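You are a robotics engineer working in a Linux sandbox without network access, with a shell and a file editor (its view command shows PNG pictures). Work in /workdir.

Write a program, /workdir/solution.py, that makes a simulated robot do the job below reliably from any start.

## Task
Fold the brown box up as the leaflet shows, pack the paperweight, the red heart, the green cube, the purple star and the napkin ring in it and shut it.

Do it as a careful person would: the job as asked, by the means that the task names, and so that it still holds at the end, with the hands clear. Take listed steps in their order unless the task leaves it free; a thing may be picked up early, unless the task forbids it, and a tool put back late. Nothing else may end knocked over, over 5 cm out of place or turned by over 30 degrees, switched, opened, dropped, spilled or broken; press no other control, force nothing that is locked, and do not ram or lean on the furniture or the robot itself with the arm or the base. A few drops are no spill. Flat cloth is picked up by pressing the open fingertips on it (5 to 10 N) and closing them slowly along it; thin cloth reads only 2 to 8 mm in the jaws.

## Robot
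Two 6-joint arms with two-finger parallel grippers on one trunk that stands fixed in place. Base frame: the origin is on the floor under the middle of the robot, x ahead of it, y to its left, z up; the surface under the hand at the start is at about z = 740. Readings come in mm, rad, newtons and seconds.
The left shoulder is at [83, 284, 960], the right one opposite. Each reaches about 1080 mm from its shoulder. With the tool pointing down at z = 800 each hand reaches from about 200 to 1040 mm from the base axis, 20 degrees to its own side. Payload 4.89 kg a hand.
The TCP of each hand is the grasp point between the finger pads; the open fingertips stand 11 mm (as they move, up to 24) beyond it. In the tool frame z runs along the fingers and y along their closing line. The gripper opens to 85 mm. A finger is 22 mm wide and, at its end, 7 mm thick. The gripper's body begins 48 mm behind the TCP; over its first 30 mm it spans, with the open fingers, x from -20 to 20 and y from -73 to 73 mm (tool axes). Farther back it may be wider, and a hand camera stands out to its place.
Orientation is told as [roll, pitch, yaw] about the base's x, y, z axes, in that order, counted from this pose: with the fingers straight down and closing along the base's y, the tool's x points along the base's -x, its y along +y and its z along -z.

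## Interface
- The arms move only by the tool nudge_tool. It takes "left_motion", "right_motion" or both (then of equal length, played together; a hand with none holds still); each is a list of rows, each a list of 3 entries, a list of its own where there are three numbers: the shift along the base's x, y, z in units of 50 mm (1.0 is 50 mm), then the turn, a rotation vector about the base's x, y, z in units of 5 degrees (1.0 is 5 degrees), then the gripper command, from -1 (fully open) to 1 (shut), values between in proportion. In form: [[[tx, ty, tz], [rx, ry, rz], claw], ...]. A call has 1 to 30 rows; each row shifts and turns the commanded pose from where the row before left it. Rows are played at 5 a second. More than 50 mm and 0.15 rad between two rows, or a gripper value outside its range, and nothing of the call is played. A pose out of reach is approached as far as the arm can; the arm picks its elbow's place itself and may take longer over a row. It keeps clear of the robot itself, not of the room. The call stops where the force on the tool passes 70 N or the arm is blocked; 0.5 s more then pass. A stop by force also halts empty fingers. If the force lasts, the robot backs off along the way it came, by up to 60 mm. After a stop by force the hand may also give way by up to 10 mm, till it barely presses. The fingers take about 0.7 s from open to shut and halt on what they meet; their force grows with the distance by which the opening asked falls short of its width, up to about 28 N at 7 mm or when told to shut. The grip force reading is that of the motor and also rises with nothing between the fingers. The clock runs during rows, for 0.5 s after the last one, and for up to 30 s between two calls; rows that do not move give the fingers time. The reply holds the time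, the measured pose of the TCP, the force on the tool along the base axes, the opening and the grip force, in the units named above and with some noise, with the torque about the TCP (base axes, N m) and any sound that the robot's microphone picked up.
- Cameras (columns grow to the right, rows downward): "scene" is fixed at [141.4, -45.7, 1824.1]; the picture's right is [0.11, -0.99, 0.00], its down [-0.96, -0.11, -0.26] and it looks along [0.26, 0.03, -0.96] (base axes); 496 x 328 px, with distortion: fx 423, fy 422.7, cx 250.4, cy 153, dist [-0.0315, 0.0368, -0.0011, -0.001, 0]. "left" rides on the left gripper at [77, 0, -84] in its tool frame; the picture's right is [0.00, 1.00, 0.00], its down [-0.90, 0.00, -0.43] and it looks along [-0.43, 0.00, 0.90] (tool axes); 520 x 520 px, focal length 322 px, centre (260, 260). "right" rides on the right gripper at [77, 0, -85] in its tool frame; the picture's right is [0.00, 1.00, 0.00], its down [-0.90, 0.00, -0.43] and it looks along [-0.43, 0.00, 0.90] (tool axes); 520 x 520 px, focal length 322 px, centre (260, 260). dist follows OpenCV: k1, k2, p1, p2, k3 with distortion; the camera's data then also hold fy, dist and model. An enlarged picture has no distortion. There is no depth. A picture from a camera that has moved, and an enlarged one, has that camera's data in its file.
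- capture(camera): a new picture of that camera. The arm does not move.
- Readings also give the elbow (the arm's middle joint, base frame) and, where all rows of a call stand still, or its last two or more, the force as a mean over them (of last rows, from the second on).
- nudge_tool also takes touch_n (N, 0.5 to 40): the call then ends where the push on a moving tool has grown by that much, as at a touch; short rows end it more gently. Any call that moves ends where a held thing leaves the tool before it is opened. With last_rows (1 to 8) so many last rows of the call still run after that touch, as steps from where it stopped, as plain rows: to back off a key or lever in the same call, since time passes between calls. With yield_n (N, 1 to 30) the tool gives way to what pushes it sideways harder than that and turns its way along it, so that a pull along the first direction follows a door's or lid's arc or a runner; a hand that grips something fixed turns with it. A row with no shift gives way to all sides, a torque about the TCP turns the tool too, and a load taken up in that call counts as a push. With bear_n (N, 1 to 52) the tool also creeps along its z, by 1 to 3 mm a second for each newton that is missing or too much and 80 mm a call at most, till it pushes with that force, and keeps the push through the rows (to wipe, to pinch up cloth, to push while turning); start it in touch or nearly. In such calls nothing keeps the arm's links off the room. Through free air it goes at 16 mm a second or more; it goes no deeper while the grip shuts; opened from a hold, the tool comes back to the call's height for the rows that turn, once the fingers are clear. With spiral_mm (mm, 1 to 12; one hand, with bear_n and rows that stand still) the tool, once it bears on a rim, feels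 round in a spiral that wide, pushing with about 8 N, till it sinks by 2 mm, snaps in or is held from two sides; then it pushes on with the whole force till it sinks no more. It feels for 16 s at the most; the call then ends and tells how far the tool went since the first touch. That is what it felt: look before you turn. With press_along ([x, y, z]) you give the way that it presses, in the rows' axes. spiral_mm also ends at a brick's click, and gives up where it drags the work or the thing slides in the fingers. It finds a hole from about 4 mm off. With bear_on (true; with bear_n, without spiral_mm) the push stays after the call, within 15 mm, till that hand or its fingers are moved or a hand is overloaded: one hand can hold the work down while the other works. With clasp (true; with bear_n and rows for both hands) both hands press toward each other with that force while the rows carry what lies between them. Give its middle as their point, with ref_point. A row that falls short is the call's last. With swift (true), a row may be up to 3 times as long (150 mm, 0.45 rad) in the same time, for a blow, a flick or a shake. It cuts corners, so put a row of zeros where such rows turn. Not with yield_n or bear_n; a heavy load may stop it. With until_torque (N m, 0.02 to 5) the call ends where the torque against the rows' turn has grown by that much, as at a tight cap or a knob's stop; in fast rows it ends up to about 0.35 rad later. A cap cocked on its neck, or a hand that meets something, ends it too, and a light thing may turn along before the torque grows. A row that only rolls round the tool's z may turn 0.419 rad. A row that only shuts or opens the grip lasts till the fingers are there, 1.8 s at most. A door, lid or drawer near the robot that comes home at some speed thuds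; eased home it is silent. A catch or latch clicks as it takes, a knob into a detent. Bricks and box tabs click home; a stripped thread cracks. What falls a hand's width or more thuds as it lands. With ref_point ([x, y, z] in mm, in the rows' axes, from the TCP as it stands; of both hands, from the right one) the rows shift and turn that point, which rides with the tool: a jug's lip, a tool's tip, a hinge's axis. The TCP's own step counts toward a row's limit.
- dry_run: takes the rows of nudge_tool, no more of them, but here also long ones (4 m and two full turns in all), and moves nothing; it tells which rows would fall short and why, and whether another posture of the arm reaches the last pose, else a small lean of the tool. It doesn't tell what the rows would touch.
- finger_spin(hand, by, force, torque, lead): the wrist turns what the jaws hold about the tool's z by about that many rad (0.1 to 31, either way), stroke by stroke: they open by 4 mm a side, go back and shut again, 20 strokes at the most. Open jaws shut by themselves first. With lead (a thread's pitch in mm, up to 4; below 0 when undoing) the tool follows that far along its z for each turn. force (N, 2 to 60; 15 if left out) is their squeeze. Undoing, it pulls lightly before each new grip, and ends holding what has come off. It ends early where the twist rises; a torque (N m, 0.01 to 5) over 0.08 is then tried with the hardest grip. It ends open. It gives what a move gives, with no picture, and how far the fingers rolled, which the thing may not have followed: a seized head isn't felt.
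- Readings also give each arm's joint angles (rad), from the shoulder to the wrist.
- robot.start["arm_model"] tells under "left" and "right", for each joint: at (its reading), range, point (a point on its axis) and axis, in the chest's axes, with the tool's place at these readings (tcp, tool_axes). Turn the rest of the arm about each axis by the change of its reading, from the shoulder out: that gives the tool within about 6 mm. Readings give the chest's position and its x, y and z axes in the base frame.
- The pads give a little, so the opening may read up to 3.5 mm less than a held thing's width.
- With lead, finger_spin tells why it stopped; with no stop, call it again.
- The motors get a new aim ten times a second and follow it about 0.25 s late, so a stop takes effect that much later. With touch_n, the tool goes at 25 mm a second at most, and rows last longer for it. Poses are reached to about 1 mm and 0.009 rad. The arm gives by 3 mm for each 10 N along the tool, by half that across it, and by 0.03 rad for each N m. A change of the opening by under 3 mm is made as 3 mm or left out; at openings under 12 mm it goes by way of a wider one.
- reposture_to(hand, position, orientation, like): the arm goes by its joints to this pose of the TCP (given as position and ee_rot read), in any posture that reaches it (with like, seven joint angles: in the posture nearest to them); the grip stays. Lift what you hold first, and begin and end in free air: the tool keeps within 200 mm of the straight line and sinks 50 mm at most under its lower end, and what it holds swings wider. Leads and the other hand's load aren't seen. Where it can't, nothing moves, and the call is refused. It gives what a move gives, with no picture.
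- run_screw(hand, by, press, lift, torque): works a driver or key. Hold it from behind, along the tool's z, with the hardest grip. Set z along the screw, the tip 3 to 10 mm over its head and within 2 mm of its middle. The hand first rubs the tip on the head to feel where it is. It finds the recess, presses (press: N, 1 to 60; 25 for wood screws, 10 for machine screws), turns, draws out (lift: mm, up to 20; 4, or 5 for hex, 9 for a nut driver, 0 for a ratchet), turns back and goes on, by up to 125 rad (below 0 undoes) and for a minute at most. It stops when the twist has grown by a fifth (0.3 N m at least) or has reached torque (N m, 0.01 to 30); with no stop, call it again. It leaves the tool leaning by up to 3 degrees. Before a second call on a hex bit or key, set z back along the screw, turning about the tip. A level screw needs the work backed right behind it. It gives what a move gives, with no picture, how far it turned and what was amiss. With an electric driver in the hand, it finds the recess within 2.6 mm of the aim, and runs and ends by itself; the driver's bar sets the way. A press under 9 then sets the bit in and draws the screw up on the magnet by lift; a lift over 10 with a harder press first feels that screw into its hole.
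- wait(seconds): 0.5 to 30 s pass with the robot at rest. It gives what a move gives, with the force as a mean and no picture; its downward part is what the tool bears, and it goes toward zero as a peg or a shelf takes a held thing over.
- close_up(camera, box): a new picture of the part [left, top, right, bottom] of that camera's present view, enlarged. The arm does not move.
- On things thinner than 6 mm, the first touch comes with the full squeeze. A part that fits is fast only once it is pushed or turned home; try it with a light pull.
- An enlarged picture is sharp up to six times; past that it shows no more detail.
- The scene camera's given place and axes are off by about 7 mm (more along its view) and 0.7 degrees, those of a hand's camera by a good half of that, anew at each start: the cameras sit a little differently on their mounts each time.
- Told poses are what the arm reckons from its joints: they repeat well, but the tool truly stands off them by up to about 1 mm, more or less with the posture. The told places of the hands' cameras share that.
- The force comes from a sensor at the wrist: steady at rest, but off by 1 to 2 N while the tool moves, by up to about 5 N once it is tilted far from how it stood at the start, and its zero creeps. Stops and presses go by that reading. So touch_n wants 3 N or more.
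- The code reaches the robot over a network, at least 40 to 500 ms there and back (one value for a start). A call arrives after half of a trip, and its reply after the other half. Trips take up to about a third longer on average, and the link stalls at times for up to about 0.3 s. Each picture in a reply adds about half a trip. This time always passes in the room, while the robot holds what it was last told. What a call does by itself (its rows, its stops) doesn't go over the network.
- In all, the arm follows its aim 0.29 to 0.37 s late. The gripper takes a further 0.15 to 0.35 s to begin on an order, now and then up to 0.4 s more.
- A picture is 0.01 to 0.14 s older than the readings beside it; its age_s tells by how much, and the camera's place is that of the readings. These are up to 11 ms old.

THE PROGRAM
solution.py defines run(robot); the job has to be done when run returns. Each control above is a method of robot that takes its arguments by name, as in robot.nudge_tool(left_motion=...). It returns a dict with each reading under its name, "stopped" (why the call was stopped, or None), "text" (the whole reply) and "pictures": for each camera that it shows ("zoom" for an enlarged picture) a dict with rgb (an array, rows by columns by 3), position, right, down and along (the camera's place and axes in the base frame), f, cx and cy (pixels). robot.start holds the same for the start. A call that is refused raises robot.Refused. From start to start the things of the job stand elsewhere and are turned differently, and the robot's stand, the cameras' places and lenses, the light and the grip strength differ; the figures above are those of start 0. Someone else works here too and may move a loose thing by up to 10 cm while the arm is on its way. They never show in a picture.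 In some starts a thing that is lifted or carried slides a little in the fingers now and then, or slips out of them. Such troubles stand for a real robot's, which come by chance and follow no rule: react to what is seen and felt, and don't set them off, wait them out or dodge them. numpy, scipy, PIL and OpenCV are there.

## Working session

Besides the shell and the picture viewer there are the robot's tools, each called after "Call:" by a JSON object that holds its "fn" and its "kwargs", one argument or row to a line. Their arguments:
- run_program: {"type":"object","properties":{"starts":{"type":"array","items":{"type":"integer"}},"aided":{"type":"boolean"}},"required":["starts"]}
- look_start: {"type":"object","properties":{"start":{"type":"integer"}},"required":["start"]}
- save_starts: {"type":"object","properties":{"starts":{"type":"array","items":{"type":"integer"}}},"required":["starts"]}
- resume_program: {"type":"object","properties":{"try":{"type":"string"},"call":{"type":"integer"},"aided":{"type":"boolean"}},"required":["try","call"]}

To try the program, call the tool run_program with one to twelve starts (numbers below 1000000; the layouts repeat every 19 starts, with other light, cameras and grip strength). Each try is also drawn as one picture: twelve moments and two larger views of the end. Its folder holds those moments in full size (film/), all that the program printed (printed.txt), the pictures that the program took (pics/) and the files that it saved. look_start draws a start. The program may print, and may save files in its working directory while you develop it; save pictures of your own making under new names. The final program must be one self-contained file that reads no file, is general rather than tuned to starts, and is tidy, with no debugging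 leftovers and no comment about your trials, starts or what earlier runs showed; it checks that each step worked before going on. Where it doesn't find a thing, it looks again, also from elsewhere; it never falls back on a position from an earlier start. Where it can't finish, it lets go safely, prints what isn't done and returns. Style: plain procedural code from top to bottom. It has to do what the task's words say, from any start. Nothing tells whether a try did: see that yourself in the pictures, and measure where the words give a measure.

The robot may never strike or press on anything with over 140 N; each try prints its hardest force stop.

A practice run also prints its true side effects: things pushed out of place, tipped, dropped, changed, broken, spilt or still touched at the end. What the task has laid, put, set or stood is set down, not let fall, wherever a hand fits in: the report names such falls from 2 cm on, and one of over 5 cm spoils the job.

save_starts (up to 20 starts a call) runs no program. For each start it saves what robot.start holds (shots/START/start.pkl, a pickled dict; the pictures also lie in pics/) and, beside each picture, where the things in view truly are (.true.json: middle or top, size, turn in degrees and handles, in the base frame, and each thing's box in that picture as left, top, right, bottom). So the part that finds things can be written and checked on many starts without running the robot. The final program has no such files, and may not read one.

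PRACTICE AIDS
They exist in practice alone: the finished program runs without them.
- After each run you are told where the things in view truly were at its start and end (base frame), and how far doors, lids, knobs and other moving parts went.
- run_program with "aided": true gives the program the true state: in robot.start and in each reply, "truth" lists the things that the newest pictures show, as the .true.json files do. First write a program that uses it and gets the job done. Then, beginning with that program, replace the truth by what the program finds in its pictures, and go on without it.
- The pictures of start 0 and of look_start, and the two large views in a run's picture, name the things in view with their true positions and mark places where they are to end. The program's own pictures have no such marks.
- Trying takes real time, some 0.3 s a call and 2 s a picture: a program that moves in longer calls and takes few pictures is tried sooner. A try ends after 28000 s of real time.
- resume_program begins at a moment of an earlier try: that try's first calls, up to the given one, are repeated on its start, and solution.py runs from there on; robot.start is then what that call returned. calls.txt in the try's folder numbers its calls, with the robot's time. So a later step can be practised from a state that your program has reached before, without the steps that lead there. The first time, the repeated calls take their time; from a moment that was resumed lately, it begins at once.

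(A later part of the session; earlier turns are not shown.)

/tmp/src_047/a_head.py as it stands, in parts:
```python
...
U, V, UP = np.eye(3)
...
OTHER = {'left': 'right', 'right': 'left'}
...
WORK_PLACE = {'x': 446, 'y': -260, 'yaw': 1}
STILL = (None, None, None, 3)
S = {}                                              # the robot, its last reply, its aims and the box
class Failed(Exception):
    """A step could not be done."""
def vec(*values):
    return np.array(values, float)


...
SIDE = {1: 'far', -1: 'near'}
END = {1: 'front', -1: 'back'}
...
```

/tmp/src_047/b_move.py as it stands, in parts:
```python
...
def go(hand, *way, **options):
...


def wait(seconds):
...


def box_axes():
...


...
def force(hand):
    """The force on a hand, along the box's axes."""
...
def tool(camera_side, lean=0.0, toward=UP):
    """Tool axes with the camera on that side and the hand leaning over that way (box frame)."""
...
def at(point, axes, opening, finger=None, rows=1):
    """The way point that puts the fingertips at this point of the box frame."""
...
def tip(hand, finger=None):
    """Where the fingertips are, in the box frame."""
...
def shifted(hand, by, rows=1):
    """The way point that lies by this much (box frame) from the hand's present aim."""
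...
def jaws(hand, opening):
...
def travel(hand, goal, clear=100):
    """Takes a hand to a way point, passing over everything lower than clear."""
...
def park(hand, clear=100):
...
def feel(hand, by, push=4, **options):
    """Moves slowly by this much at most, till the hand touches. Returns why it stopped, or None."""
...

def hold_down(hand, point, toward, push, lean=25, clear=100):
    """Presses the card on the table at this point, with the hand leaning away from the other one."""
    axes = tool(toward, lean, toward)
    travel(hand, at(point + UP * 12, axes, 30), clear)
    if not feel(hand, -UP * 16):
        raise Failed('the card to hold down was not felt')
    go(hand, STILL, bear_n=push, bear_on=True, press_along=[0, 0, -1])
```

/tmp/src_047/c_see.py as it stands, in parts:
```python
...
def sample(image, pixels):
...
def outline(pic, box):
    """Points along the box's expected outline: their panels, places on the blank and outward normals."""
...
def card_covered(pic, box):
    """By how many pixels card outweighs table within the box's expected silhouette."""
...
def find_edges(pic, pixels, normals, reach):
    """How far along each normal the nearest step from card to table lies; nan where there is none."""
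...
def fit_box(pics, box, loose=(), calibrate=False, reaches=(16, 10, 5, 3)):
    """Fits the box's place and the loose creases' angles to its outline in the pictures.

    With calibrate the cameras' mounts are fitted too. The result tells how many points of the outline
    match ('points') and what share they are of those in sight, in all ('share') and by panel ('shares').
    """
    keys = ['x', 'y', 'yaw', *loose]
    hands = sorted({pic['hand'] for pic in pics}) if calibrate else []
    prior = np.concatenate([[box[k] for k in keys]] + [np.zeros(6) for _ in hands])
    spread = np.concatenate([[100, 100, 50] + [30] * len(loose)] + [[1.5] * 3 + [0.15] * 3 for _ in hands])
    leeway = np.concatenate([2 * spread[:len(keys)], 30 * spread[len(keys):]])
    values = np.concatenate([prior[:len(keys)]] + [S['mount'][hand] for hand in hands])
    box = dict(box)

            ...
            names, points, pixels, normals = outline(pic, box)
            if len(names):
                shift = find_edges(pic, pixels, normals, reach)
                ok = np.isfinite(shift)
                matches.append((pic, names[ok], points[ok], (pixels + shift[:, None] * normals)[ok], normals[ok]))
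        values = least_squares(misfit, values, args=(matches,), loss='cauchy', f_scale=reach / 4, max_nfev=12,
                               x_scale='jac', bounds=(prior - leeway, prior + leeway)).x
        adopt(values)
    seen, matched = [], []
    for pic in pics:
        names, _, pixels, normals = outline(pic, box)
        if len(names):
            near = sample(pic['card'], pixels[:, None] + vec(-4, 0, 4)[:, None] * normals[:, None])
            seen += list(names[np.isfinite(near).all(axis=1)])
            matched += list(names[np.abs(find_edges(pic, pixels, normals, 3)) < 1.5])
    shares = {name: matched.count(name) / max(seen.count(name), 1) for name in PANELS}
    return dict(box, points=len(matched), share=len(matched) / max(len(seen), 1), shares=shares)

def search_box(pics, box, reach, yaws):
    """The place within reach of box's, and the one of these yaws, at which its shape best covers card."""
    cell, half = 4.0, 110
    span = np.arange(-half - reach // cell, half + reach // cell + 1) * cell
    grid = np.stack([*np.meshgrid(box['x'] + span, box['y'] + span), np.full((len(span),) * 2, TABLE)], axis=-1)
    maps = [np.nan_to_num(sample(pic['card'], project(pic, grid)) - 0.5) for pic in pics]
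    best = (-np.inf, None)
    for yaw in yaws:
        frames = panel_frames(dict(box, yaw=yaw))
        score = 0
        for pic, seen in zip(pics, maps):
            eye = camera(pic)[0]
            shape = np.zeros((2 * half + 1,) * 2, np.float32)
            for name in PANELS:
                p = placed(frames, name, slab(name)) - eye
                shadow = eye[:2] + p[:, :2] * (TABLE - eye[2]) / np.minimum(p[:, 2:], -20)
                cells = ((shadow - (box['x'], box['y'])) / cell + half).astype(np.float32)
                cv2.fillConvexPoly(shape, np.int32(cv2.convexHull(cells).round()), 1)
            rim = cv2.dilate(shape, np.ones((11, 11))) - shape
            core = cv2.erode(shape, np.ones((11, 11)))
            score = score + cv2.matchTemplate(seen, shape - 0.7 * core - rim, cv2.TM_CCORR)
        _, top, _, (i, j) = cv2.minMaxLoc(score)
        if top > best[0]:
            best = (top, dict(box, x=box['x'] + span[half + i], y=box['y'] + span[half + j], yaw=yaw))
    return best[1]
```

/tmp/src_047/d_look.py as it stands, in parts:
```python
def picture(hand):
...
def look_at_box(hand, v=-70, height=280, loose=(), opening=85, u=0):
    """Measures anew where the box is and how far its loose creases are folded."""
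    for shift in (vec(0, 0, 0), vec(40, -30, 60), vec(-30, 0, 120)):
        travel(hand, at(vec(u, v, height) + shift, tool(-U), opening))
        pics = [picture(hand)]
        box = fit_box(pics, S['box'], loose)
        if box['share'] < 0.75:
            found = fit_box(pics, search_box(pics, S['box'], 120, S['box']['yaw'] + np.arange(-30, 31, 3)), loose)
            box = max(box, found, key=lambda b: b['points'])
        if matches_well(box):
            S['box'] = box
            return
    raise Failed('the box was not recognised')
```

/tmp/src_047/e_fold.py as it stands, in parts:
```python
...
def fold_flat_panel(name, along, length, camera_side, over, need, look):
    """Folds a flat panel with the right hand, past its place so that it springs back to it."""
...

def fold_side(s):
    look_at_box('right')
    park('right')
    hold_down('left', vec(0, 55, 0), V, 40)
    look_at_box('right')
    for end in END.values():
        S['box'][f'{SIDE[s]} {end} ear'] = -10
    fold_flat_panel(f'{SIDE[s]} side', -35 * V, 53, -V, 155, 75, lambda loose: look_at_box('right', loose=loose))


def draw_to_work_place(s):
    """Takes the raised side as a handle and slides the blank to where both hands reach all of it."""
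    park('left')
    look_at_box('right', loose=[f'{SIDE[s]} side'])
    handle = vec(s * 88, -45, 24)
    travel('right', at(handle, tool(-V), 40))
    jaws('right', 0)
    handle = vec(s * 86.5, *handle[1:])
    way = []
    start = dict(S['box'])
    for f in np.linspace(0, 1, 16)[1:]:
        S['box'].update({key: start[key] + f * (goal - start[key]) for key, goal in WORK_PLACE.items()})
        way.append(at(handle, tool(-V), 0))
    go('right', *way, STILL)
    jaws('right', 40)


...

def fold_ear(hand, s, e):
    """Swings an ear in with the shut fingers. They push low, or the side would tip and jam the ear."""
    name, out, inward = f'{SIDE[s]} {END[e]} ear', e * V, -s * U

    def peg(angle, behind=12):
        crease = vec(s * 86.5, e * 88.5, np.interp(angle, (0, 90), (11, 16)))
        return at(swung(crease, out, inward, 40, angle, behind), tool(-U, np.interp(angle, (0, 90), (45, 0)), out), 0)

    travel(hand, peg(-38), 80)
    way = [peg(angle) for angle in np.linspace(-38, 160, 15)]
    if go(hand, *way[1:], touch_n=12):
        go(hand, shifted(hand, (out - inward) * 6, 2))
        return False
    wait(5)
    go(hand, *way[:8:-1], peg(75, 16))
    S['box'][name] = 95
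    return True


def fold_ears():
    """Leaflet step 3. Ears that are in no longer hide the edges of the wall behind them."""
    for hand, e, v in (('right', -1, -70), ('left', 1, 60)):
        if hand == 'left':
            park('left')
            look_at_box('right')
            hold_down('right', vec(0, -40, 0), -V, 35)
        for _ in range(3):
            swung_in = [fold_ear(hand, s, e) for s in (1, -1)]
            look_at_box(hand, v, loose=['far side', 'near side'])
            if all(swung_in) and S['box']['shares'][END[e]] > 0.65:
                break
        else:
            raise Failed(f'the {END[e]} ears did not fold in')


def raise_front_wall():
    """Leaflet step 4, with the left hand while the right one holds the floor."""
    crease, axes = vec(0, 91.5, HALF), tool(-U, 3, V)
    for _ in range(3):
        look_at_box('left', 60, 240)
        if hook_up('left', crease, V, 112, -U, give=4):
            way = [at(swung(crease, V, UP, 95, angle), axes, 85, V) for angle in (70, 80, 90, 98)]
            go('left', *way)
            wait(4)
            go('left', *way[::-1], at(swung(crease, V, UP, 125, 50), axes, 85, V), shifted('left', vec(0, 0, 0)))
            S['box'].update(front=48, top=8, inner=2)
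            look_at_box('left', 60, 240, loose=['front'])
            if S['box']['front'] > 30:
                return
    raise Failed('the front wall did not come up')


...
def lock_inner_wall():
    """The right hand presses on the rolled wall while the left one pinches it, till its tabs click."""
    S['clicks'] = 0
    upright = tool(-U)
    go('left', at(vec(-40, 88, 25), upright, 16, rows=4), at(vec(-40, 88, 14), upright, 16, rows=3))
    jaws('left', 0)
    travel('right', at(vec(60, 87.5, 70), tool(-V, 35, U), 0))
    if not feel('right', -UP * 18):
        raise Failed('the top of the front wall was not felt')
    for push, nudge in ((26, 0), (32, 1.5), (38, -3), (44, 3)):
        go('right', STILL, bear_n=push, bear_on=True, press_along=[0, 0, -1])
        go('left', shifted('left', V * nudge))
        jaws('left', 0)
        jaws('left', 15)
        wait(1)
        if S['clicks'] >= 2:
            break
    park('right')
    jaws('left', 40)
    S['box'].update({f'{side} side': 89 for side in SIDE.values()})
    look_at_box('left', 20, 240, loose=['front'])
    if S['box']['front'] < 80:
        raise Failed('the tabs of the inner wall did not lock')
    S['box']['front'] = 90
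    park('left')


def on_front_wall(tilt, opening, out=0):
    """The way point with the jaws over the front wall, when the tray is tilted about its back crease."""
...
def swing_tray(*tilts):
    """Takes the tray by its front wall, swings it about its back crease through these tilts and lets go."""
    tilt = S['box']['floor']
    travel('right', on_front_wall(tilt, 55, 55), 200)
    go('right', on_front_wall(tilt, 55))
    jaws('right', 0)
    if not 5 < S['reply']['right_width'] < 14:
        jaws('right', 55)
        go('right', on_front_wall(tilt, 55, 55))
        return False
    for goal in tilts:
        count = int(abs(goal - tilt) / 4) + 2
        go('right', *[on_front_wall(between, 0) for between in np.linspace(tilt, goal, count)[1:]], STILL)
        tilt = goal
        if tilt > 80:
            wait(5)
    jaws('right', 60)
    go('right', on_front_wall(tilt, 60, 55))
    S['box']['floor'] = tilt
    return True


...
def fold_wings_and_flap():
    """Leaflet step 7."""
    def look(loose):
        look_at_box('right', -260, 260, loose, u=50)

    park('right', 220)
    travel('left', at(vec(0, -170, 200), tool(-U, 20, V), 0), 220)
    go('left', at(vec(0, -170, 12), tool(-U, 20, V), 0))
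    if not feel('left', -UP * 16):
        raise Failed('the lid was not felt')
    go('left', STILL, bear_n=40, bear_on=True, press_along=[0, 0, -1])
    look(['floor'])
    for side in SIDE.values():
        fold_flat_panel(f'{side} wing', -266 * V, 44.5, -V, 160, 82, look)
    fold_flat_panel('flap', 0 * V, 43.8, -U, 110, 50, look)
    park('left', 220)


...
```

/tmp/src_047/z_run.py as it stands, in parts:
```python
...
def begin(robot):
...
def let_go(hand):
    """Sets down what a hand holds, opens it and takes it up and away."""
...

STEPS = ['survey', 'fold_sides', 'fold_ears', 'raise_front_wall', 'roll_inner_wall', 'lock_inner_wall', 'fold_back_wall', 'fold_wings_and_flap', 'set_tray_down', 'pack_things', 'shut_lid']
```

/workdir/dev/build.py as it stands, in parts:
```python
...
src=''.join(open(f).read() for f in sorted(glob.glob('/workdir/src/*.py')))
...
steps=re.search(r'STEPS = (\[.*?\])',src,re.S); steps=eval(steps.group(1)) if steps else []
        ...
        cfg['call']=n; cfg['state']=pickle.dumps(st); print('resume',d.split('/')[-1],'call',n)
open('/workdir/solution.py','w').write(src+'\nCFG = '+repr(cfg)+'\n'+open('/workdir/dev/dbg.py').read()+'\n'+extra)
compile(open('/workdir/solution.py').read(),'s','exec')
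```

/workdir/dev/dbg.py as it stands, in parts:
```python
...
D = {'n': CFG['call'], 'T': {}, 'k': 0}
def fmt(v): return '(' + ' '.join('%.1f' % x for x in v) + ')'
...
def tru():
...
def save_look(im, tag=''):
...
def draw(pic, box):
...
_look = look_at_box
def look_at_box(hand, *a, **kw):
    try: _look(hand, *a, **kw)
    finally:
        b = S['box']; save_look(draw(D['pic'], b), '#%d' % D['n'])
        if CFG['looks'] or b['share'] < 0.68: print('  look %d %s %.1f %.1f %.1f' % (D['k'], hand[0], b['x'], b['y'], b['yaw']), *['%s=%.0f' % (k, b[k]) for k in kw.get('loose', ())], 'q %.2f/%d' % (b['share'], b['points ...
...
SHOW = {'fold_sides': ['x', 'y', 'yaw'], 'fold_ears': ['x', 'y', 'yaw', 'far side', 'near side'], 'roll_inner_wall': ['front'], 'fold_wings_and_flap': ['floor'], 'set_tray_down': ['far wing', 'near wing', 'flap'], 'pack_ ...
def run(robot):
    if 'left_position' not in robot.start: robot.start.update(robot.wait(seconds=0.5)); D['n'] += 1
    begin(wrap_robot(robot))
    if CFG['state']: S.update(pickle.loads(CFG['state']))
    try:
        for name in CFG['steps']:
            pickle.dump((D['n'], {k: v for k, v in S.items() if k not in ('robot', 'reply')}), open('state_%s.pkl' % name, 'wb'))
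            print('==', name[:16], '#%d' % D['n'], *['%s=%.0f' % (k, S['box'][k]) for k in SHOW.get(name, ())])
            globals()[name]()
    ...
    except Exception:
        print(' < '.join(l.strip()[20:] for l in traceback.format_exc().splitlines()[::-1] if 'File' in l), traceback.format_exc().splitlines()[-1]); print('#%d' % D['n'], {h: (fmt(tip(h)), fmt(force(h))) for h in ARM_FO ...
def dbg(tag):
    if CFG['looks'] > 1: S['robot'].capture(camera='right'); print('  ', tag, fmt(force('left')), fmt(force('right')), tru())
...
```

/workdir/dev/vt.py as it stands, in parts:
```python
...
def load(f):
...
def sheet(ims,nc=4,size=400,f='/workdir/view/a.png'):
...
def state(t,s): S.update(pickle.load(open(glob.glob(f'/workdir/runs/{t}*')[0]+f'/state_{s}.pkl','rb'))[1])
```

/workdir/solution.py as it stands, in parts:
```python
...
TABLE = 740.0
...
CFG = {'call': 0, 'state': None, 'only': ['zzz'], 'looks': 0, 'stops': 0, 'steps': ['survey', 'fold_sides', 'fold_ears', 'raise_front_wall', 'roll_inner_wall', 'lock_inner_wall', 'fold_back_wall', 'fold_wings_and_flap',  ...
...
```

```bash
cd /workdir; python3 - <<'E'
import re
def sub(path, old, new, count=1):
    s=open(path).read()
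    assert s.count(old)>=1, (path, old)
    assert count!=1 or s.count(old)==1, (path, old, s.count(old))
    open(path,'w').write(s.replace(old,new))

# --- moving
s=open('src/b_move.py').read()
i=s.index('def hold_down(')
s=s[:i]+'''def come_down(hand, goal, clear=100):
    """Like travel, but the last stretch is slow and ends at a touch. Tells whether the hand got there."""
    travel(hand, (goal[0] + UP * 65, *goal[1:]), clear)
    return not go(hand, goal, STILL, touch_n=8)


def bear_down(hand, push):
    go(hand, STILL, bear_n=push, bear_on=True, press_along=[0, 0, -1])
'''
open('src/b_move.py','w').write(s)

# --- looking
sub('src/d_look.py','''    for shift in (vec(0, 0, 0), vec(40, -30, 60), vec(-30, 0, 120)):''','''    for shift, reach in ((vec(0, 0, 0), 120), (vec(40, -30, 60), 120), (vec(-30, 0, 120), 340)):''')
sub('src/d_look.py','''search_box(pics, S['box'], 120, S['box']['yaw'] + np.arange(-30, 31, 3))''','''search_box(pics, S['box'], reach, S['box']['yaw'] + np.arange(-42, 43, 3))''')

# --- folding
s=open('src/e_fold.py').read()
i=s.index('def fold_side(s):'); j=s.index('def fold_ear(')
s=s[:i]+'''def hold_down(hand, point, stance, opening, push, look, clear=100):
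    """Presses the card onto the table at this point; the other hand then looks whether it is the right spot."""
    for _ in range(3):
        park(OTHER[hand], clear)
        if come_down(hand, at(point + UP * 12, tool(*stance), opening), clear) and feel(hand, -UP * 16):
            bear_down(hand, push)
            look()
            if np.linalg.norm(tip(hand) - point) < 15:
                return
        park(hand, clear)
        look()
    raise Failed('the box could not be held down')


def hold_floor(hand):
    """Holds the box's floor down with this hand leaning away from the other one."""
    if hand == 'left':
        hold_down('left', V * 55, (V, 25, V), 30, 40, lambda: look_at_box('right'))
    else:
        hold_down('right', -V * 40, (-V, 25, -V), 30, 35, lambda: look_at_box('left', 60))


def fold_side(s):
    for end in END.values():
        S['box'][f'{SIDE[s]} {end} ear'] = -10
    fold_flat_panel(f'{SIDE[s]} side', -35 * V, 53, -V, 155, 75, lambda loose: look_at_box('right', loose=loose))


def draw_to_work_place(s=-1, loose=()):
    """Slides the box by a raised side to where both hands reach all of it, unless it is there."""
    park('left', 220)
    for _ in range(4):
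        look_at_box('right', loose=loose)
        start = dict(S['box'])
        off = {key: goal - start[key] for key, goal in WORK_PLACE.items()}
        if np.hypot(off['x'], off['y']) < 25 and abs(off['yaw']) < 7:
            return
        if come_down('right', at(vec(s * 88, -45, 24), tool(-V), 40)):
            jaws('right', 0)
            way = []
            for f in np.linspace(0, 1, 16)[1:]:
                S['box'].update({key: start[key] + f * off[key] for key in off})
                way.append(at(vec(s * 86.5, -45, 24), tool(-V), 0))
            go('right', *way, STILL)
            jaws('right', 40)
    raise Failed('the box could not be drawn within reach')


def fold_sides():
    """Leaflet step 2. The first side is the one with more room beside it."""
    hold_floor('left')
    first = -1 if S['box']['x'] >= 440 else 1
    fold_side(first)
    draw_to_work_place(first, [f'{SIDE[first]} side'])
    hold_floor('left')
    fold_side(-first)


'''+s[j:]
open('src/e_fold.py','w').write(s)
sub('src/e_fold.py','''            park('left')
            look_at_box('right')
            hold_down('right', vec(0, -40, 0), -V, 35)
''','''            draw_to_work_place()
            hold_floor('right')
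''')
sub('src/e_fold.py','''        go('right', STILL, bear_n=push, bear_on=True, press_along=[0, 0, -1])
        go('left', shifted('left', V * nudge))''','''        bear_down('right', push)
        go('left', shifted('left', V * nudge))''')
sub('src/e_fold.py','''            break
    park('right')
    jaws('left', 40)''','''            break
    bear_down('right', 46)
    wait(3)
    park('right')
    jaws('left', 40)''')
sub('src/e_fold.py','''    S['box']['front'] = 90
    park('left')
''','''    S['box']['front'] = 90
''')
sub('src/e_fold.py','''    go('right', on_front_wall(tilt, 55))
    jaws('right', 0)
    if not 5 < S['reply']['right_width'] < 14:
''','''    if not go('right', on_front_wall(tilt, 55), touch_n=8):
        jaws('right', 0)
    if not 5 < S['reply']['right_width'] < 14:
''')
sub('src/e_fold.py','''    for _ in range(3):
        look_at_box('right')
        if swing_tray(92, 45):
            look_at_box('right', -120, 300, loose=['floor'])
            if S['box']['floor'] > 25:
                return
''','''    draw_to_work_place()
    for _ in range(3):
        swing_tray(92, 45)
        look_at_box('right', -120, 300, loose=['floor'])
        if S['box']['floor'] > 25:
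            return
''')
sub('src/e_fold.py','''    park('right', 220)
    travel('left', at(vec(0, -170, 200), tool(-U, 20, V), 0), 220)
    go('left', at(vec(0, -170, 12), tool(-U, 20, V), 0))
    if not feel('left', -UP * 16):
        raise Failed('the lid was not felt')
    go('left', STILL, bear_n=40, bear_on=True, press_along=[0, 0, -1])
    look(['floor'])
''','''    hold_down('left', -V * 170, (-U, 20, V), 0, 40, lambda: look(['floor']), 220)
''')
s=open('src/g_shut.py').read()
s=re.sub(r"; dbg\('\w+'\)",'',s); s=re.sub(r"\n +dbg(_lid)?\(.*\)(?=\n)",'',s)
open('src/g_shut.py','w').write(s)
E
grep -n dbg src/*.py; sed -n '/def swing_tray/,/^def fold_back/p' src/e_fold.py; sed -n '/def tuck_flap_in/,/^def fit_lid/p' src/g_shut.py
```

```text
def swing_tray(*tilts):
    """Takes the tray by its front wall, swings it about its back crease through these tilts and lets go."""
    tilt = S['box']['floor']
    travel('right', on_front_wall(tilt, 55, 55), 200)
    if not go('right', on_front_wall(tilt, 55), touch_n=8):
        jaws('right', 0)
    if not 5 < S['reply']['right_width'] < 14:
        jaws('right', 55)
        go('right', on_front_wall(tilt, 55, 55))
        return False
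    for goal in tilts:
        count = int(abs(goal - tilt) / 4) + 2
        go('right', *[on_front_wall(between, 0) for between in np.linspace(tilt, goal, count)[1:]], STILL)
        tilt = goal
        if tilt > 80:
            wait(5)
    jaws('right', 60)
    go('right', on_front_wall(tilt, 60, 55))
    S['box']['floor'] = tilt
    return True


def fold_back_wall():
def tuck_flap_in(deeper):
    """The left hand bends the flap in till it is behind the front wall, and the right one presses the lid home."""
    slope = np.clip(S['box']['back'] + S['box']['lid'], 158, 165)
    go('left', before_front(135, 45), before_front(135, 135), *[on_flap(slope, bend, 33 - bend / 50) for bend in np.linspace(10, 103 + deeper, 9)], STILL)
    jammed = move(left=[on_flap(164.5, 104 + deeper, 31, 5), on_flap(168, 100 + deeper, 22, 4)], right=[astride(166, 5), astride(170, 4)], touch_n=18)
    go('left', before_front(110, 84, 3), before_front(160, 110), at(vec(0, 160, 110), tool(-U, 20, V), 0))
    if not jammed and not go('right', astride(176, 6), touch_n=18):
        go('right', astride(181, 6), STILL)
        wait(5)
    go('right', shifted('right', vec(0, -5, 10), 3), shifted('right', vec(0, -70, 110)))
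    park('right', 240)


def fit_lid(pics, box):
```

```bash
cd /workdir; python3 - <<'E'
def sub(path, old, new, count=1):
    s=open(path).read()
    assert s.count(old)==1, (path, old, s.count(old))
    open(path,'w').write(s.replace(old,new))
sub('src/b_move.py','''    """Like travel, but the last stretch is slow and ends at a touch. Tells whether the hand got there."""
    travel(hand, (goal[0] + UP * 65, *goal[1:]), clear)
''','''    """Like travel, but the way down is slow and ends at a touch. Tells whether the hand got there."""
    travel(hand, (vec(*goal[0][:2], TABLE + clear + 15), *goal[1:]), clear)
''')
sub('src/e_fold.py','''    park('left', 220)
    for _ in range(4):''','''    park('left')
    for _ in range(4):''')
s=open('src/z_run.py').read()
s=s[:s.index('STEPS = ')]+'''STEPS = [
    (survey, 'finding the flat box'),
    (fold_sides, 'folding the sides up'),
    (fold_ears, 'folding the ears in'),
    (raise_front_wall, 'folding the front wall up'),
    (roll_inner_wall, 'rolling the inner wall in'),
    (lock_inner_wall, 'locking its tabs'),
    (fold_back_wall, 'folding the back wall up'),
    (fold_wings_and_flap, 'folding the wings and the flap in'),
    (set_tray_down, 'setting the box on its floor'),
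    (pack_things, 'packing the things'),
    (shut_lid, 'shutting the lid'),
]


def run(robot):
    begin(robot)
    for number, (step, _) in enumerate(STEPS):
        try:
            step()
        except (Failed, robot.Refused) as trouble:
            print(f'Stopped, because {trouble}.')
            print('Not done: ' + ', '.join(words for _, words in STEPS[number:]) + '.')
            break
    else:
        print('The box is folded, packed and shut.')
        return
    for hand in ('right', 'left'):
        try:
            let_go(hand)
        except (Failed, robot.Refused) as trouble:
            print(f'The {hand} hand could not be drawn clear, because {trouble}.')
'''
open('src/z_run.py','w').write(s)

s=open('dev/build.py').read()
s=s.replace('''steps=re.search(r'STEPS = (\\[.*?\\])',src,re.S); steps=eval(steps.group(1)) if steps else []''','''steps=re.findall(r"^    \\((\\w+), '.*'\\),$",src[src.index('STEPS = ['):],re.M)
if sys.argv[1]=='final':
    open('/workdir/solution.py','w').write(src); compile(src,'s','exec'); sys.exit()''')
open('dev/build.py','w').write(s)

s=open('dev/dbg.py').read()
s=s[:s.index('def dbg(tag)')]+'''_lid = fit_lid
def fit_lid(pics, box):
    b = _lid(pics, box)
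    for p in pics: save_look(draw(p, b), '#%d' % D['n'])
    print('  lid fit %.0f/%.0f/%.0f:%d,%.2f' % (b['back'], b['lid'], b['flap'], b['points'], b['share']), 'front %.2f' % b['shares']['front'], tru())
    return b
_hold = hold_down
def hold_down(hand, point, *a, **kw):
    n = D['n']; _hold(hand, point, *a, **kw)
    if D['n'] - n > 12 or CFG['looks'] or np.linalg.norm(tip(hand) - point) > 9: print('  hold', hand, '#%d..%d' % (n, D['n']), fmt(tip(hand) - point))
'''
open('dev/dbg.py','w').write(s)
E
cat > dev/x3.py <<'E'
# emulate a box that was moved after it was seen: shift the belief before the first hold and before the first drag
_cd = come_down
def come_down(hand, goal, clear=100):
    D['cd'] = D.get('cd', 0) + 1
    if D['cd'] in CFG.get('shift_at', (1, 3)):
        d = vec(-55, -60, 0) if D['cd'] == 1 else vec(0, 0, 0) + box_axes() @ vec(22, 30, 0)
        S['box']['x'] += d[0]; S['box']['y'] += d[1]
        goal = (goal[0] + d, *goal[1:])
        print('  shifted belief', fmt(d))
    r = _cd(hand, goal, clear)
    print('  come_down', D['cd'], hand, r, '#%d' % D['n'], fmt(force(hand)))
    return r
E
python3 dev/build.py : looks=0 stops=1 only=zzz x=x3.py
```

```text
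(no output)
```

Call:
{"fn": "run_program", "kwargs": {
  "starts": [13,14],
  "aided": true
}}

```text
start 13: the program ran to its end; ended at 368 s after 130 calls; force stops 0; side effects: box is still touched; picture: runs/048_start13/film.png
truly, at the start (base frame, mm): brown box middle [550.0, -73.0, 741.0], turned -154.0 degrees; paperweight middle [550.0, 355.0, 757.0], turned 106.0 degrees; brown box inside top [551.0, -74.0, 743.0], turned -154.0 degrees; red heart middle [530.0, 270.0, 757.0], turned 117.0 degrees; green cube middle [466.0, 331.0, 762.0], turned 128.0 degrees; purple star middle [443.0, 244.0, 757.0], turned 139.0 degrees; napkin ring middle [381.0, 306.0, 759.0], turned 150.0 degrees; brown box left side middle [652.0, -23.0, 741.0], turned to 0.0 degrees (shut 90.0, open 0.0); brown box left back ear middle [703.0, -129.0, 741.0], turned to 0.0 degrees (shut 90.0, open 0.0); brown box back wall middle [601.0, -179.0, 741.0], turned to -0.0 degrees (shut 90.0, open 0.0); brown box left front ear middle [600.0, 82.0, 741.0], turned to -0.0 degrees (shut 90.0, open 0.0); small carrying board middle [476.0, 294.0, 744.0], turned 106.0 degrees; brown box front wall middle [498.0, 34.0, 741.0], turned to -0.0 degrees (shut 90.0, open 0.0); box leaflet middle [911.0, -7.0, 873.0], turned -103.0 degrees; brown box left lid wing middle [745.0, -239.0, 741.0], turned to 0.0 degrees (shut 90.0, open 0.0); brown box right side middle [448.0, -122.0, 741.0], turned to 0.0 degrees (shut 90.0, open 0.0)
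truly, at the end (base frame, mm): brown box middle [448.0, -263.0, 741.0], turned 180.0 degrees; paperweight middle [550.0, 355.0, 757.0], turned 106.0 degrees; brown box inside top [448.0, -265.0, 743.0], turned 180.0 degrees; red heart middle [530.0, 270.0, 757.0], turned 117.0 degrees; purple star middle [443.0, 244.0, 757.0], turned 139.0 degrees; brown box front wall middle [449.0, -145.0, 742.0], turned to 0.1 degrees (shut 90.0, open 0.0); brown box wall top middle [449.0, -115.0, 742.0], turned to -0.0 degrees (shut 90.0, open 0.0); brown box right front ear middle [353.0, -145.0, 767.0], turned to -6.8 degrees (shut 90.0, open 0.0); brown box left front ear middle [545.0, -146.0, 767.0], turned to -9.7 degrees (shut 90.0, open 0.0); brown box left side middle [540.0, -263.0, 768.0], turned to 78.8 degrees (shut 90.0, open 0.0); brown box right side middle [357.0, -263.0, 768.0], turned to 78.4 degrees (shut 90.0, open 0.0); brown box inner wall middle [449.0, -85.0, 742.0], turned to -0.0 degrees (shut 90.0, open 0.0); brown box right back ear middle [385.0, -348.0, 773.0], turned to 95.5 degrees (shut 90.0, open 0.0); brown box left back ear middle [511.0, -349.0, 773.0], turned to 93.7 degrees (shut 90.0, open 0.0); brown box back wall middle [448.0, -381.0, 741.0], turned to 0.0 degrees (shut 90.0, open 0.0); brown box lid middle [448.0, -494.0, 742.0], turned to -0.0 degrees (shut 90.0, open 0.0)
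truly, parts that move: brown box left side turns from 90 (shut) to 0 (open) degrees: 0 at the start, 0 to 145.3 on the way, 78.8 at the end; brown box left back ear turns from 90 (shut) to 0 (open) degrees: 0 at the start, -24.9 to 157.6 on the way, 93.7 at the end; brown box back wall turns from 90 (shut) to 0 (open) degrees: -0 at the start, -0.1 to 0.1 on the way, 0 at the end; brown box left front ear turns from 90 (shut) to 0 (open) degrees: -0 at the start, -25 to 0.1 on the way, -9.7 at the end; brown box front wall turns from 90 (shut) to 0 (open) degrees: -0 at the start, -0 to 0.1 on the way, 0.1 at the end; brown box left lid wing turns from 90 (shut) to 0 (open) degrees: 0 at the start, 0 to 0.1 on the way, 0.1 at the end; brown box right side turns from 90 (shut) to 0 (open) degrees: 0 at the start, 0 to 143.6 on the way, 78.4 at the end; brown box wall top turns from 90 (shut) to 0 (open) degrees: -0 at the start, -0 to -0 on the way, -0 at the end
== survey #0
== fold_sides #17 x=549 y=-72 yaw=26
  shifted belief (-55.0 -60.0 0.0)
  come_down 1 left True #20 (0.4 0.4 -0.2)
   #25 stopped in row 4 (left hand): the held thing left the tool; th
  come_down 2 left True #32 (0.7 0.1 0.8)
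  hold left #17..36 (1.0 0.0 6.3)
   #53 stopped in row 4 (left hand): the held thing left the tool; th
  shifted belief (6.0 36.7 0.0)
  come_down 3 right False #59 (-0.3 0.3 2.8)
  come_down 4 right True #64 (-0.1 0.9 0.1)
  come_down 5 left True #73 (-0.3 0.6 0.8)
== fold_ears #92 x=446 y=-263 yaw=-0 far side=84 near side=83
line 639, in fold_ears < line 1188, in run <run_path>.Failed: the back ears did not fold in
#128 {'left': ('(1.1 55.2 6.4)', '(-2.4 1.6 38.9)'), 'right': ('(-1.1 -69.9 280.1)', '(-0.0 0.6 -0.2)')}

start 14: the program ran to its end; ended at 947 s after 381 calls; force stops 0; side effects: none; picture: runs/048_start14/film.png
truly, at the start (base frame, mm): brown box middle [475.0, -246.0, 741.0], turned -154.0 degrees; paperweight middle [449.0, 40.0, 757.0], turned -9.0 degrees; brown box inside top [476.0, -247.0, 743.0], turned -154.0 degrees; red heart middle [381.0, 94.0, 757.0], turned 2.0 degrees; green cube middle [463.0, 127.0, 762.0], turned 13.0 degrees; purple star middle [393.0, 184.0, 757.0], turned 24.0 degrees; napkin ring middle [476.0, 214.0, 759.0], turned 35.0 degrees; brown box left back ear middle [628.0, -302.0, 741.0], turned to 0.0 degrees (shut 90.0, open 0.0); brown box left side middle [577.0, -196.0, 741.0], turned to 0.0 degrees (shut 90.0, open 0.0); box leaflet middle [790.0, -206.0, 873.0], turned -86.0 degrees; brown box back wall middle [527.0, -352.0, 741.0], turned to -0.0 degrees (shut 90.0, open 0.0); small carrying board middle [425.0, 132.0, 744.0], turned -9.0 degrees; brown box left lid wing middle [670.0, -412.0, 741.0], turned to 0.0 degrees (shut 90.0, open 0.0); brown box left front ear middle [526.0, -91.0, 741.0], turned to -0.0 degrees (shut 90.0, open 0.0); brown box lid middle [576.0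, -454.0, 741.0], turned to 0.0 degrees (shut 90.0, open 0.0); brown box front wall middle [424.0, -139.0, 741.0], turned to -0.0 degrees (shut 90.0, open 0.0)
truly, at the end (base frame, mm): brown box middle [448.0, -261.0, 741.0], turned 180.0 degrees; small carrying board middle [425.0, 132.0, 744.0], turned -9.0 degrees; brown box back wall middle [448.0, -354.0, 768.0], turned to 87.9 degrees (shut 90.0, open 0.0); brown box right back ear middle [390.0, -348.0, 768.0], turned to 91.5 degrees (shut 90.0, open 0.0)
truly, parts that move: brown box left back ear turns from 90 (shut) to 0 (open) degrees: 0 at the start, -25.9 to 158.8 on the way, 91.2 at the end; brown box left side turns from 90 (shut) to 0 (open) degrees: 0 at the start, 0 to 145.7 on the way, 89.5 at the end; brown box back wall turns from 90 (shut) to 0 (open) degrees: -0 at the start, -0.5 to 90.5 on the way, 87.9 at the end; brown box left lid wing turns from 90 (shut) to 0 (open) degrees: 0 at the start, 0 to 155.4 on the way, 90.9 at the end; brown box left front ear turns from 90 (shut) to 0 (open) degrees: -0 at the start, -26 to 160.7 on the way, 89.6 at the end; brown box lid turns from 90 (shut) to 0 (open) degrees: 0 at the start, -1.4 to 93.1 on the way, 93.1 at the end; brown box front wall turns from 90 (shut) to 0 (open) degrees: -0 at the start, -0.1 to 92.5 on the way, 89.5 at the end; brown box right lid wing turns from 90 (shut) to 0 (open) degrees: 0 at the start, 0 to 153.9 on the way, 89.9 at the end
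== survey #0
== fold_sides #17 x=476 y=-246 yaw=26
  shifted belief (-55.0 -60.0 0.0)
  come_down 1 left True #20 (-0.6 -0.3 0.5)
   #25 stopped in row 4 (left hand): the held thing left the tool; th
  come_down 2 left True #32 (-0.7 -0.5 0.3)
  hold left #17..36 (0.4 0.1 6.9)
   #51 stopped in row 4 (left hand): the held thing left the tool; th
  shifted belief (6.3 36.7 0.0)
  come_down 3 right False #57 (0.1 -0.8 0.6)
  come_down 4 right True #62 (0.0 -0.1 0.2)
  come_down 5 left True #71 (-0.2 -0.9 0.3)
== fold_ears #90 x=446 y=-262 yaw=0 far side=84 near side=86
   #103 stopped in row 4 (left hand): the held thing left the tool; th
  come_down 6 right True #110 (1.7 -0.3 -0.6)
== raise_front_wall #126
== roll_inner_wall #142 front=50
== lock_inner_wall #155
   #158 stopped in row 4 (right hand): the held thing left the tool; t
== fold_back_wall #180
== fold_wings_and_f #193 floor=35
  come_down 7 left True #196 (-0.3 -0.2 1.3)
== set_tray_down #249 far wing=91 near wing=90 flap=59
== pack_things #260 back=31
== shut_lid #358
  lid fit 88/92/90:342,0.89 front 1.00 true 448 -261 0 t0 
== end #381 t=947
```

```bash
cd /workdir; ls runs/048_start13 | tr '\n' ' '; cat dev/sheet.py; python3 dev/sheet.py 048_start13 "[9,10,11,12]"
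```

```text
calls.txt film film.png look_001.png look_002.png look_003.png look_004.png look_005.png look_006.png look_007.png look_008.png look_009.png look_010.png look_011.png look_012.png look_013.png pics printed.txt solution.py state_fold_ears.pkl state_fold_sides.pkl state_survey.pkl import sys,glob,cv2,numpy as np
d=sorted(glob.glob('/workdir/runs/*'))[-1] if len(sys.argv)<2 or sys.argv[1]=='-' else glob.glob('/workdir/runs/%s*'%sys.argv[1])[0]
fs=sorted(glob.glob(d+'/look_*.png'))
if len(sys.argv)>2: fs=[fs[i-1 if i>0 else i] for i in eval(sys.argv[2])]
def ld(f):
    im=cv2.imread(f); h,w=im.shape[:2]
    if h==w: im=im[:400]
    return cv2.resize(im,(468,360) if h==w else (468,310),interpolation=cv2.INTER_AREA) if h==w else cv2.copyMakeBorder(cv2.resize(im,(468,310),interpolation=cv2.INTER_AREA),0,50,0,0,0)
ims=[ld(f) for f in fs]
nc=min(len(ims),3)
while len(ims)%nc: ims.append(ims[0]*0)
cv2.imwrite('/workdir/view/s.png',np.vstack([np.hstack(ims[i:i+nc]) for i in range(0,len(ims),nc)]))
print(d,len(fs))
/workdir/runs/048_start13 4
```

View /workdir/view/s.png

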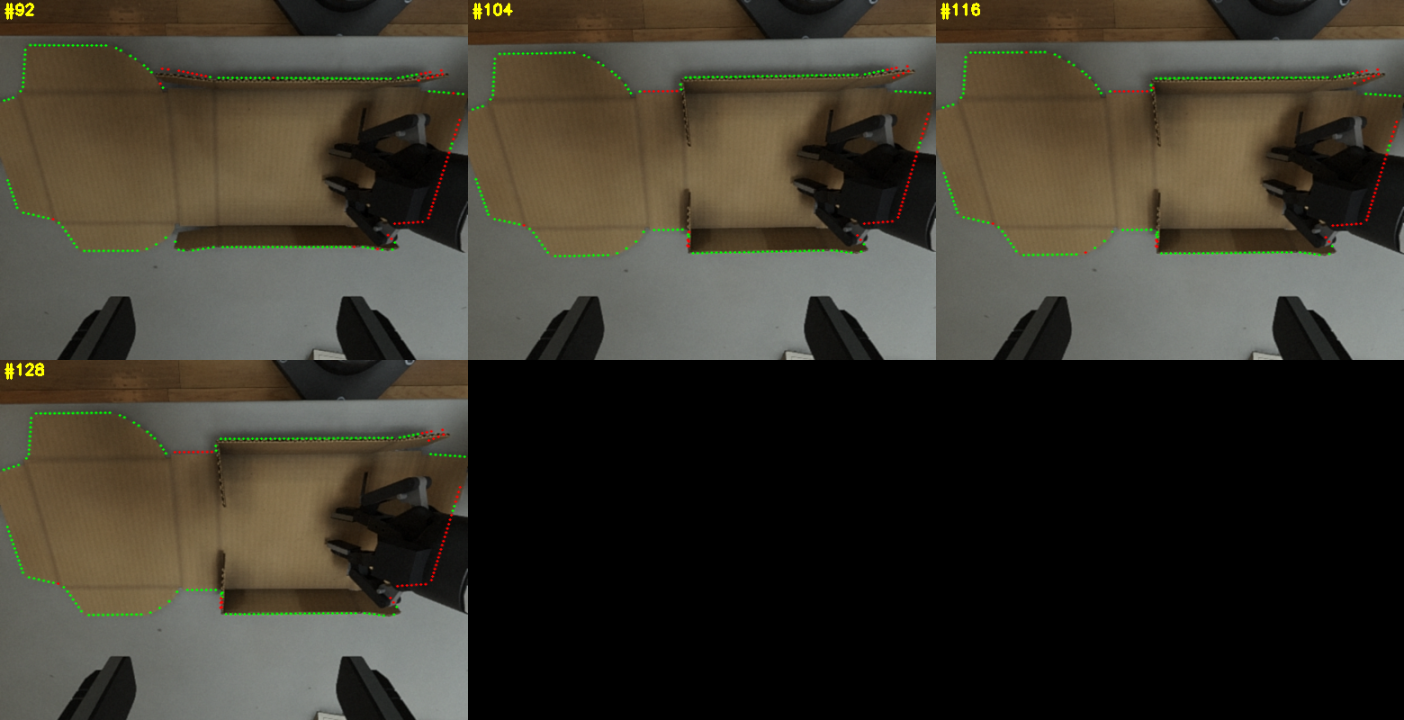

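```bash
cd /workdir; ls runs/048_start13/pics/*.png | tr '\n' ' '; python3 - <<'E'
exec(open('dev/vt.py').read())
state('048_start13','fold_ears')
fs=sorted(glob.glob('runs/048_start13/pics/*_right.png'))
ims=[]
for f in fs[-4:-2]:
    p=load(f)
    ims+= [p['rgb'][40:340,100:400,::-1].copy(), draw(p,dict(S['box'],**{'far back ear':95,'near back ear':95,'far side':79,'near side':79}),True)[40:340,100:400]]
print(S['tones'])
sheet(ims,4,360)
E
```

```text
runs/048_start13/pics/000_left.png runs/048_start13/pics/000_right.png runs/048_start13/pics/000_scene.png runs/048_start13/pics/002_left.png runs/048_start13/pics/003_right.png runs/048_start13/pics/007_left.png runs/048_start13/pics/010_left.png runs/048_start13/pics/013_left.png runs/048_start13/pics/017_right.png runs/048_start13/pics/019_right.png runs/048_start13/pics/022_right.png runs/048_start13/pics/032_right.png runs/048_start13/pics/038_right.png runs/048_start13/pics/048_right.png runs/048_start13/pics/069_right.png runs/048_start13/pics/075_right.png runs/048_start13/pics/082_right.png runs/048_start13/pics/092_right.png runs/048_start13/pics/101_right.png runs/048_start13/pics/119_right.png runs/048_start13/pics/133_right.png runs/048_start13/pics/148_right.png runs/048_start13/pics/162_right.png runs/048_start13/pics/163_scene.png runs/048_start13/pics/164_zoom.png {'left': array([1.375e-01, 5.625e-01, 1.480e+02, 1.470e+02, 1.290e+02]), 'right': array([-1.250e-02,  4.625e-01,  1.270e+02,  1.320e+02,  1.290e+02])}
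```

View /workdir/view/a.png

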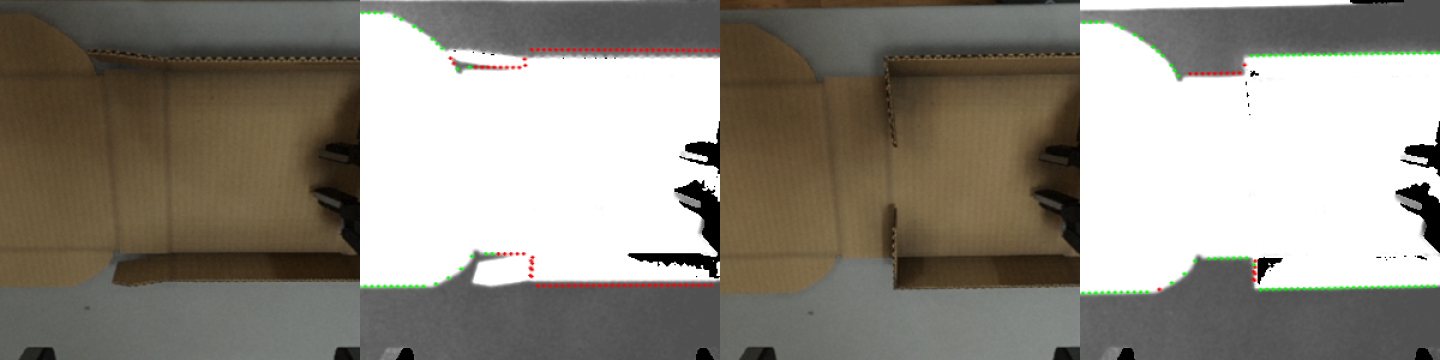

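```bash
cd /workdir; python3 - <<'E'
exec(open('dev/vt.py').read())
def gains(p,box,e):
    out=[]
    for side in ('far','near'):
        n=f'{side} {e} ear'
        base=card_covered(p,dict(box,**{n:95}))
        out.append(max(card_covered(p,dict(box,**{n:a})) for a in (-20,-10,0,10))-base)
    return np.round(out)
for d in sorted(glob.glob('runs/04[5678]_*')):
    t=d.split('/')[1]
    state(t,'fold_ears')
    n0=pickle.load(open(d+'/state_fold_ears.pkl','rb'))[0]
    caps=[int(l.split()[0]) for l in open(d+'/calls.txt') if 'capture' in l]
    fs=[f for f in sorted(glob.glob(d+'/pics/*.png')) if ('left' in f or 'right' in f) and '/000_' not in f]
    fs=dict(zip(caps,fs))
    ks=[k for k in fs if k>=n0]
    res=[]
    seq=[(ks[0],'back',-10),(ks[1],'back',95)]
    lefts=[k for k in ks if 'left' in fs[k]]
    if t.startswith('048') and lefts: seq+=[(lefts[0],'front',-10),(lefts[1],'front',95)]
    elif lefts: seq+=[(lefts[0],'front',95)]
    for k,e,a in seq:
        p=load(fs[k]); 
        for side in ('far','near'): S['box'][f'{side} {e} ear']=95
        b=fit_box([p],S['box'],['far side','near side'])
        res.append('%s%d %s %.2f'%(e[0],a,gains(p,b,e),b['shares'][e]))
    print(t,*res,sep=' | ')
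E
```

```text
045_start0 | b-10 [442. 257.] 0.31 | b95 [-493. -154.] 0.88 | f95 [-493. -196.] 1.00
045_start12 | b-10 [441. 248.] 0.44 | b95 [-502. -123.] 1.00 | f95 [-477. -130.] 1.00
045_start4 | b-10 [393. 188.] 0.44 | b95 [-484. -209.] 1.00 | f95 [-483. -186.] 1.00
045_start7 | b-10 [441. 257.] 0.50 | b95 [-504. -181.] 1.00 | f95 [-489. -175.] 1.00
046_start10 | b-10 [430. 269.] 0.19 | b95 [-487. -190.] 1.00 | f95 [-487. -220.] 1.00
046_start15 | b-10 [429. 155.] 0.44 | b95 [-500. -136.] 1.00 | f95 [-483. -160.] 1.00
046_start18 | b-10 [400. 302.] 0.19 | b95 [-461. -176.] 1.00 | f95 [-445. -195.] 1.00
046_start6 | b-10 [388. 257.] 0.19 | b95 [-455. -178.] 1.00 | f95 [-436. -174.] 1.00
046_start9 | b-10 [428. 168.] 0.27 | b95 [-474. -159.] 1.00 | f95 [-493. -170.] 1.00
047_start20 | b-10 [394. 295.] 0.19 | b95 [-478. -211.] 1.00 | f95 [-501. -284.] 1.00
047_start21 | b-10 [469. 257.] 0.38 | b95 [-505. -138.] 1.00 | f95 [-516. -171.] 1.00
047_start22 | b-10 [422. 175.] 0.19 | b95 [-486. -183.] 1.00 | f95 [-463. -162.] 1.00
047_start24 | b-10 [426. 294.] 0.19 | b95 [-509. -257.] 1.00 | f95 [-484. -252.] 1.00
047_start27 | b-10 [434. 324.] 0.19 | b95 [-483. -189.] 1.00 | f95 [-481. -149.] 1.00
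047_start30 | b-10 [450. 224.] 0.12 | b95 [-509. -127.] 0.75 | f95 [-486. -115.] 1.00
048_start13 | b-10 [467. 188.] 0.12 | b95 [-464. -167.] 0.50
048_start14 | b-10 [425. 181.] 0.56 | b95 [-494. -116.] 0.88 | f-10 [473. 311.] 0.58 | f95 [-491. -171.] 1.00
```

```bash
cd /workdir; python3 - <<'E'
def sub(path, old, new, count=1):
    s=open(path).read()
    assert s.count(old)==1, (path, old, s.count(old))
    open(path,'w').write(s.replace(old,new))
s=open('src/e_fold.py').read()
i=s.index('def fold_ears():'); j=s.index('def raise_front_wall(')
s=s[:i]+'''def ear_stands_out(pic, s, e):
    """Whether the picture shows card where this ear would be if it were not folded in."""
    covered = [card_covered(pic, {**S['box'], f'{SIDE[s]} {END[e]} ear': angle}) for angle in (95, 10, 0, -10, -20)]
    return max(covered[1:]) > covered[0]


def fold_ear_pair(hand, e, look_from):
    out = list(SIDE)
    for _ in range(3):
        jammed = [s for s in out if not fold_ear(hand, s, e)]
        pic = look_at_box(hand, look_from, loose=['far side', 'near side'])
        out = [s for s in SIDE if s in jammed or ear_stands_out(pic, s, e)]
        if not out:
            return
    raise Failed(f'the {END[e]} ears did not fold in')


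def fold_ears():
    """Leaflet step 3. Each hand folds the ears at its end while the other one holds the floor."""
    fold_ear_pair('right', -1, -70)
    draw_to_work_place()
    hold_floor('right')
    fold_ear_pair('left', 1, 60)


'''+s[j:]
open('src/e_fold.py','w').write(s)
sub('src/d_look.py','''    """Measures anew where the box is and how far its loose creases are folded."""''','''    """Measures anew where the box is and how far its loose creases are folded. Returns the picture."""''')
sub('src/d_look.py','''            S['box'] = box
            return
''','''            S['box'] = box
            return pics[0]
''')
sub('src/c_see.py','''    With calibrate the cameras' mounts are fitted too. The result tells how many points of the outline
    match ('points') and what share they are of those in sight, in all ('share') and by panel ('shares').
''','''    With calibrate the cameras' mounts are fitted too. The result also tells how many points of the
    outline match ('points') and what share they are of those in sight ('share').
''')
s=open('src/c_see.py').read()
i=s.index("    seen, matched = [], []"); j=s.index("def search_box(")
s=s[:i]+'''    seen = matched = 0
    for pic in pics:
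        _, _, pixels, normals = outline(pic, box)
        if len(pixels):
            near = sample(pic['card'], pixels[:, None] + vec(-4, 0, 4)[:, None] * normals[:, None])
            seen += np.isfinite(near).all(axis=1).sum()
            matched += (np.abs(find_edges(pic, pixels, normals, 3)) < 1.5).sum()
    return dict(box, points=matched, share=matched / max(seen, 1))


'''+s[j:]
open('src/c_see.py','w').write(s)
sub('dev/dbg.py',''' 'front %.2f' % b['shares']['front'],''','')
sub('dev/dbg.py','''    try: _look(hand, *a, **kw)''','''    try: return _look(hand, *a, **kw)''')
sub('dev/dbg.py','''for k in SHOW.get(name, ())])''','''for k in SHOW.get(name, ())], tru() if name == 'fold_back_wall' else '')''')
E
cat > dev/x4.py <<'E'
# emulate slips: the wrapper opens the jaws in the middle of a carry, shuts them again and reports that the thing left
_wr = wrap_robot
def wrap_robot(robot):
    ns = _wr(robot); plain = ns.nudge_tool
    def nudge(**kw):
        rows = kw.get('left_motion')
        if D.get('arm') and rows and len(rows) > 18 and 'touch_n' not in kw:
            k = D.pop('arm'); r = plain(left_motion=rows[:k])
            z = [[0, 0, 0], [0, 0, 0]]
            plain(left_motion=[z + [-0.4]]); r = plain(left_motion=[z + [1]] * 5)
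            r = dict(r, stopped='stopped in row %d (left hand): the held thing left the tool' % k); print('  slip at', fmt(tip('left')), '#%d' % D['n'])
            return r
        return plain(**kw)
    ns.nudge_tool = nudge
    return ns
_set2 = set_in_box
def set_in_box(name):
    plan = D.setdefault('plan', CFG.get('plan') or {'paperweight': 5, 'green cube': 13, 'napkin ring': 7, 'purple star': 20, 'red heart': 16})
    if name in plan: D['arm'] = plan.pop(name)
    _set2(name)
E
python3 dev/build.py : looks=0 stops=0 only=top,inner x=x4.py
```

```text
(no output)
```

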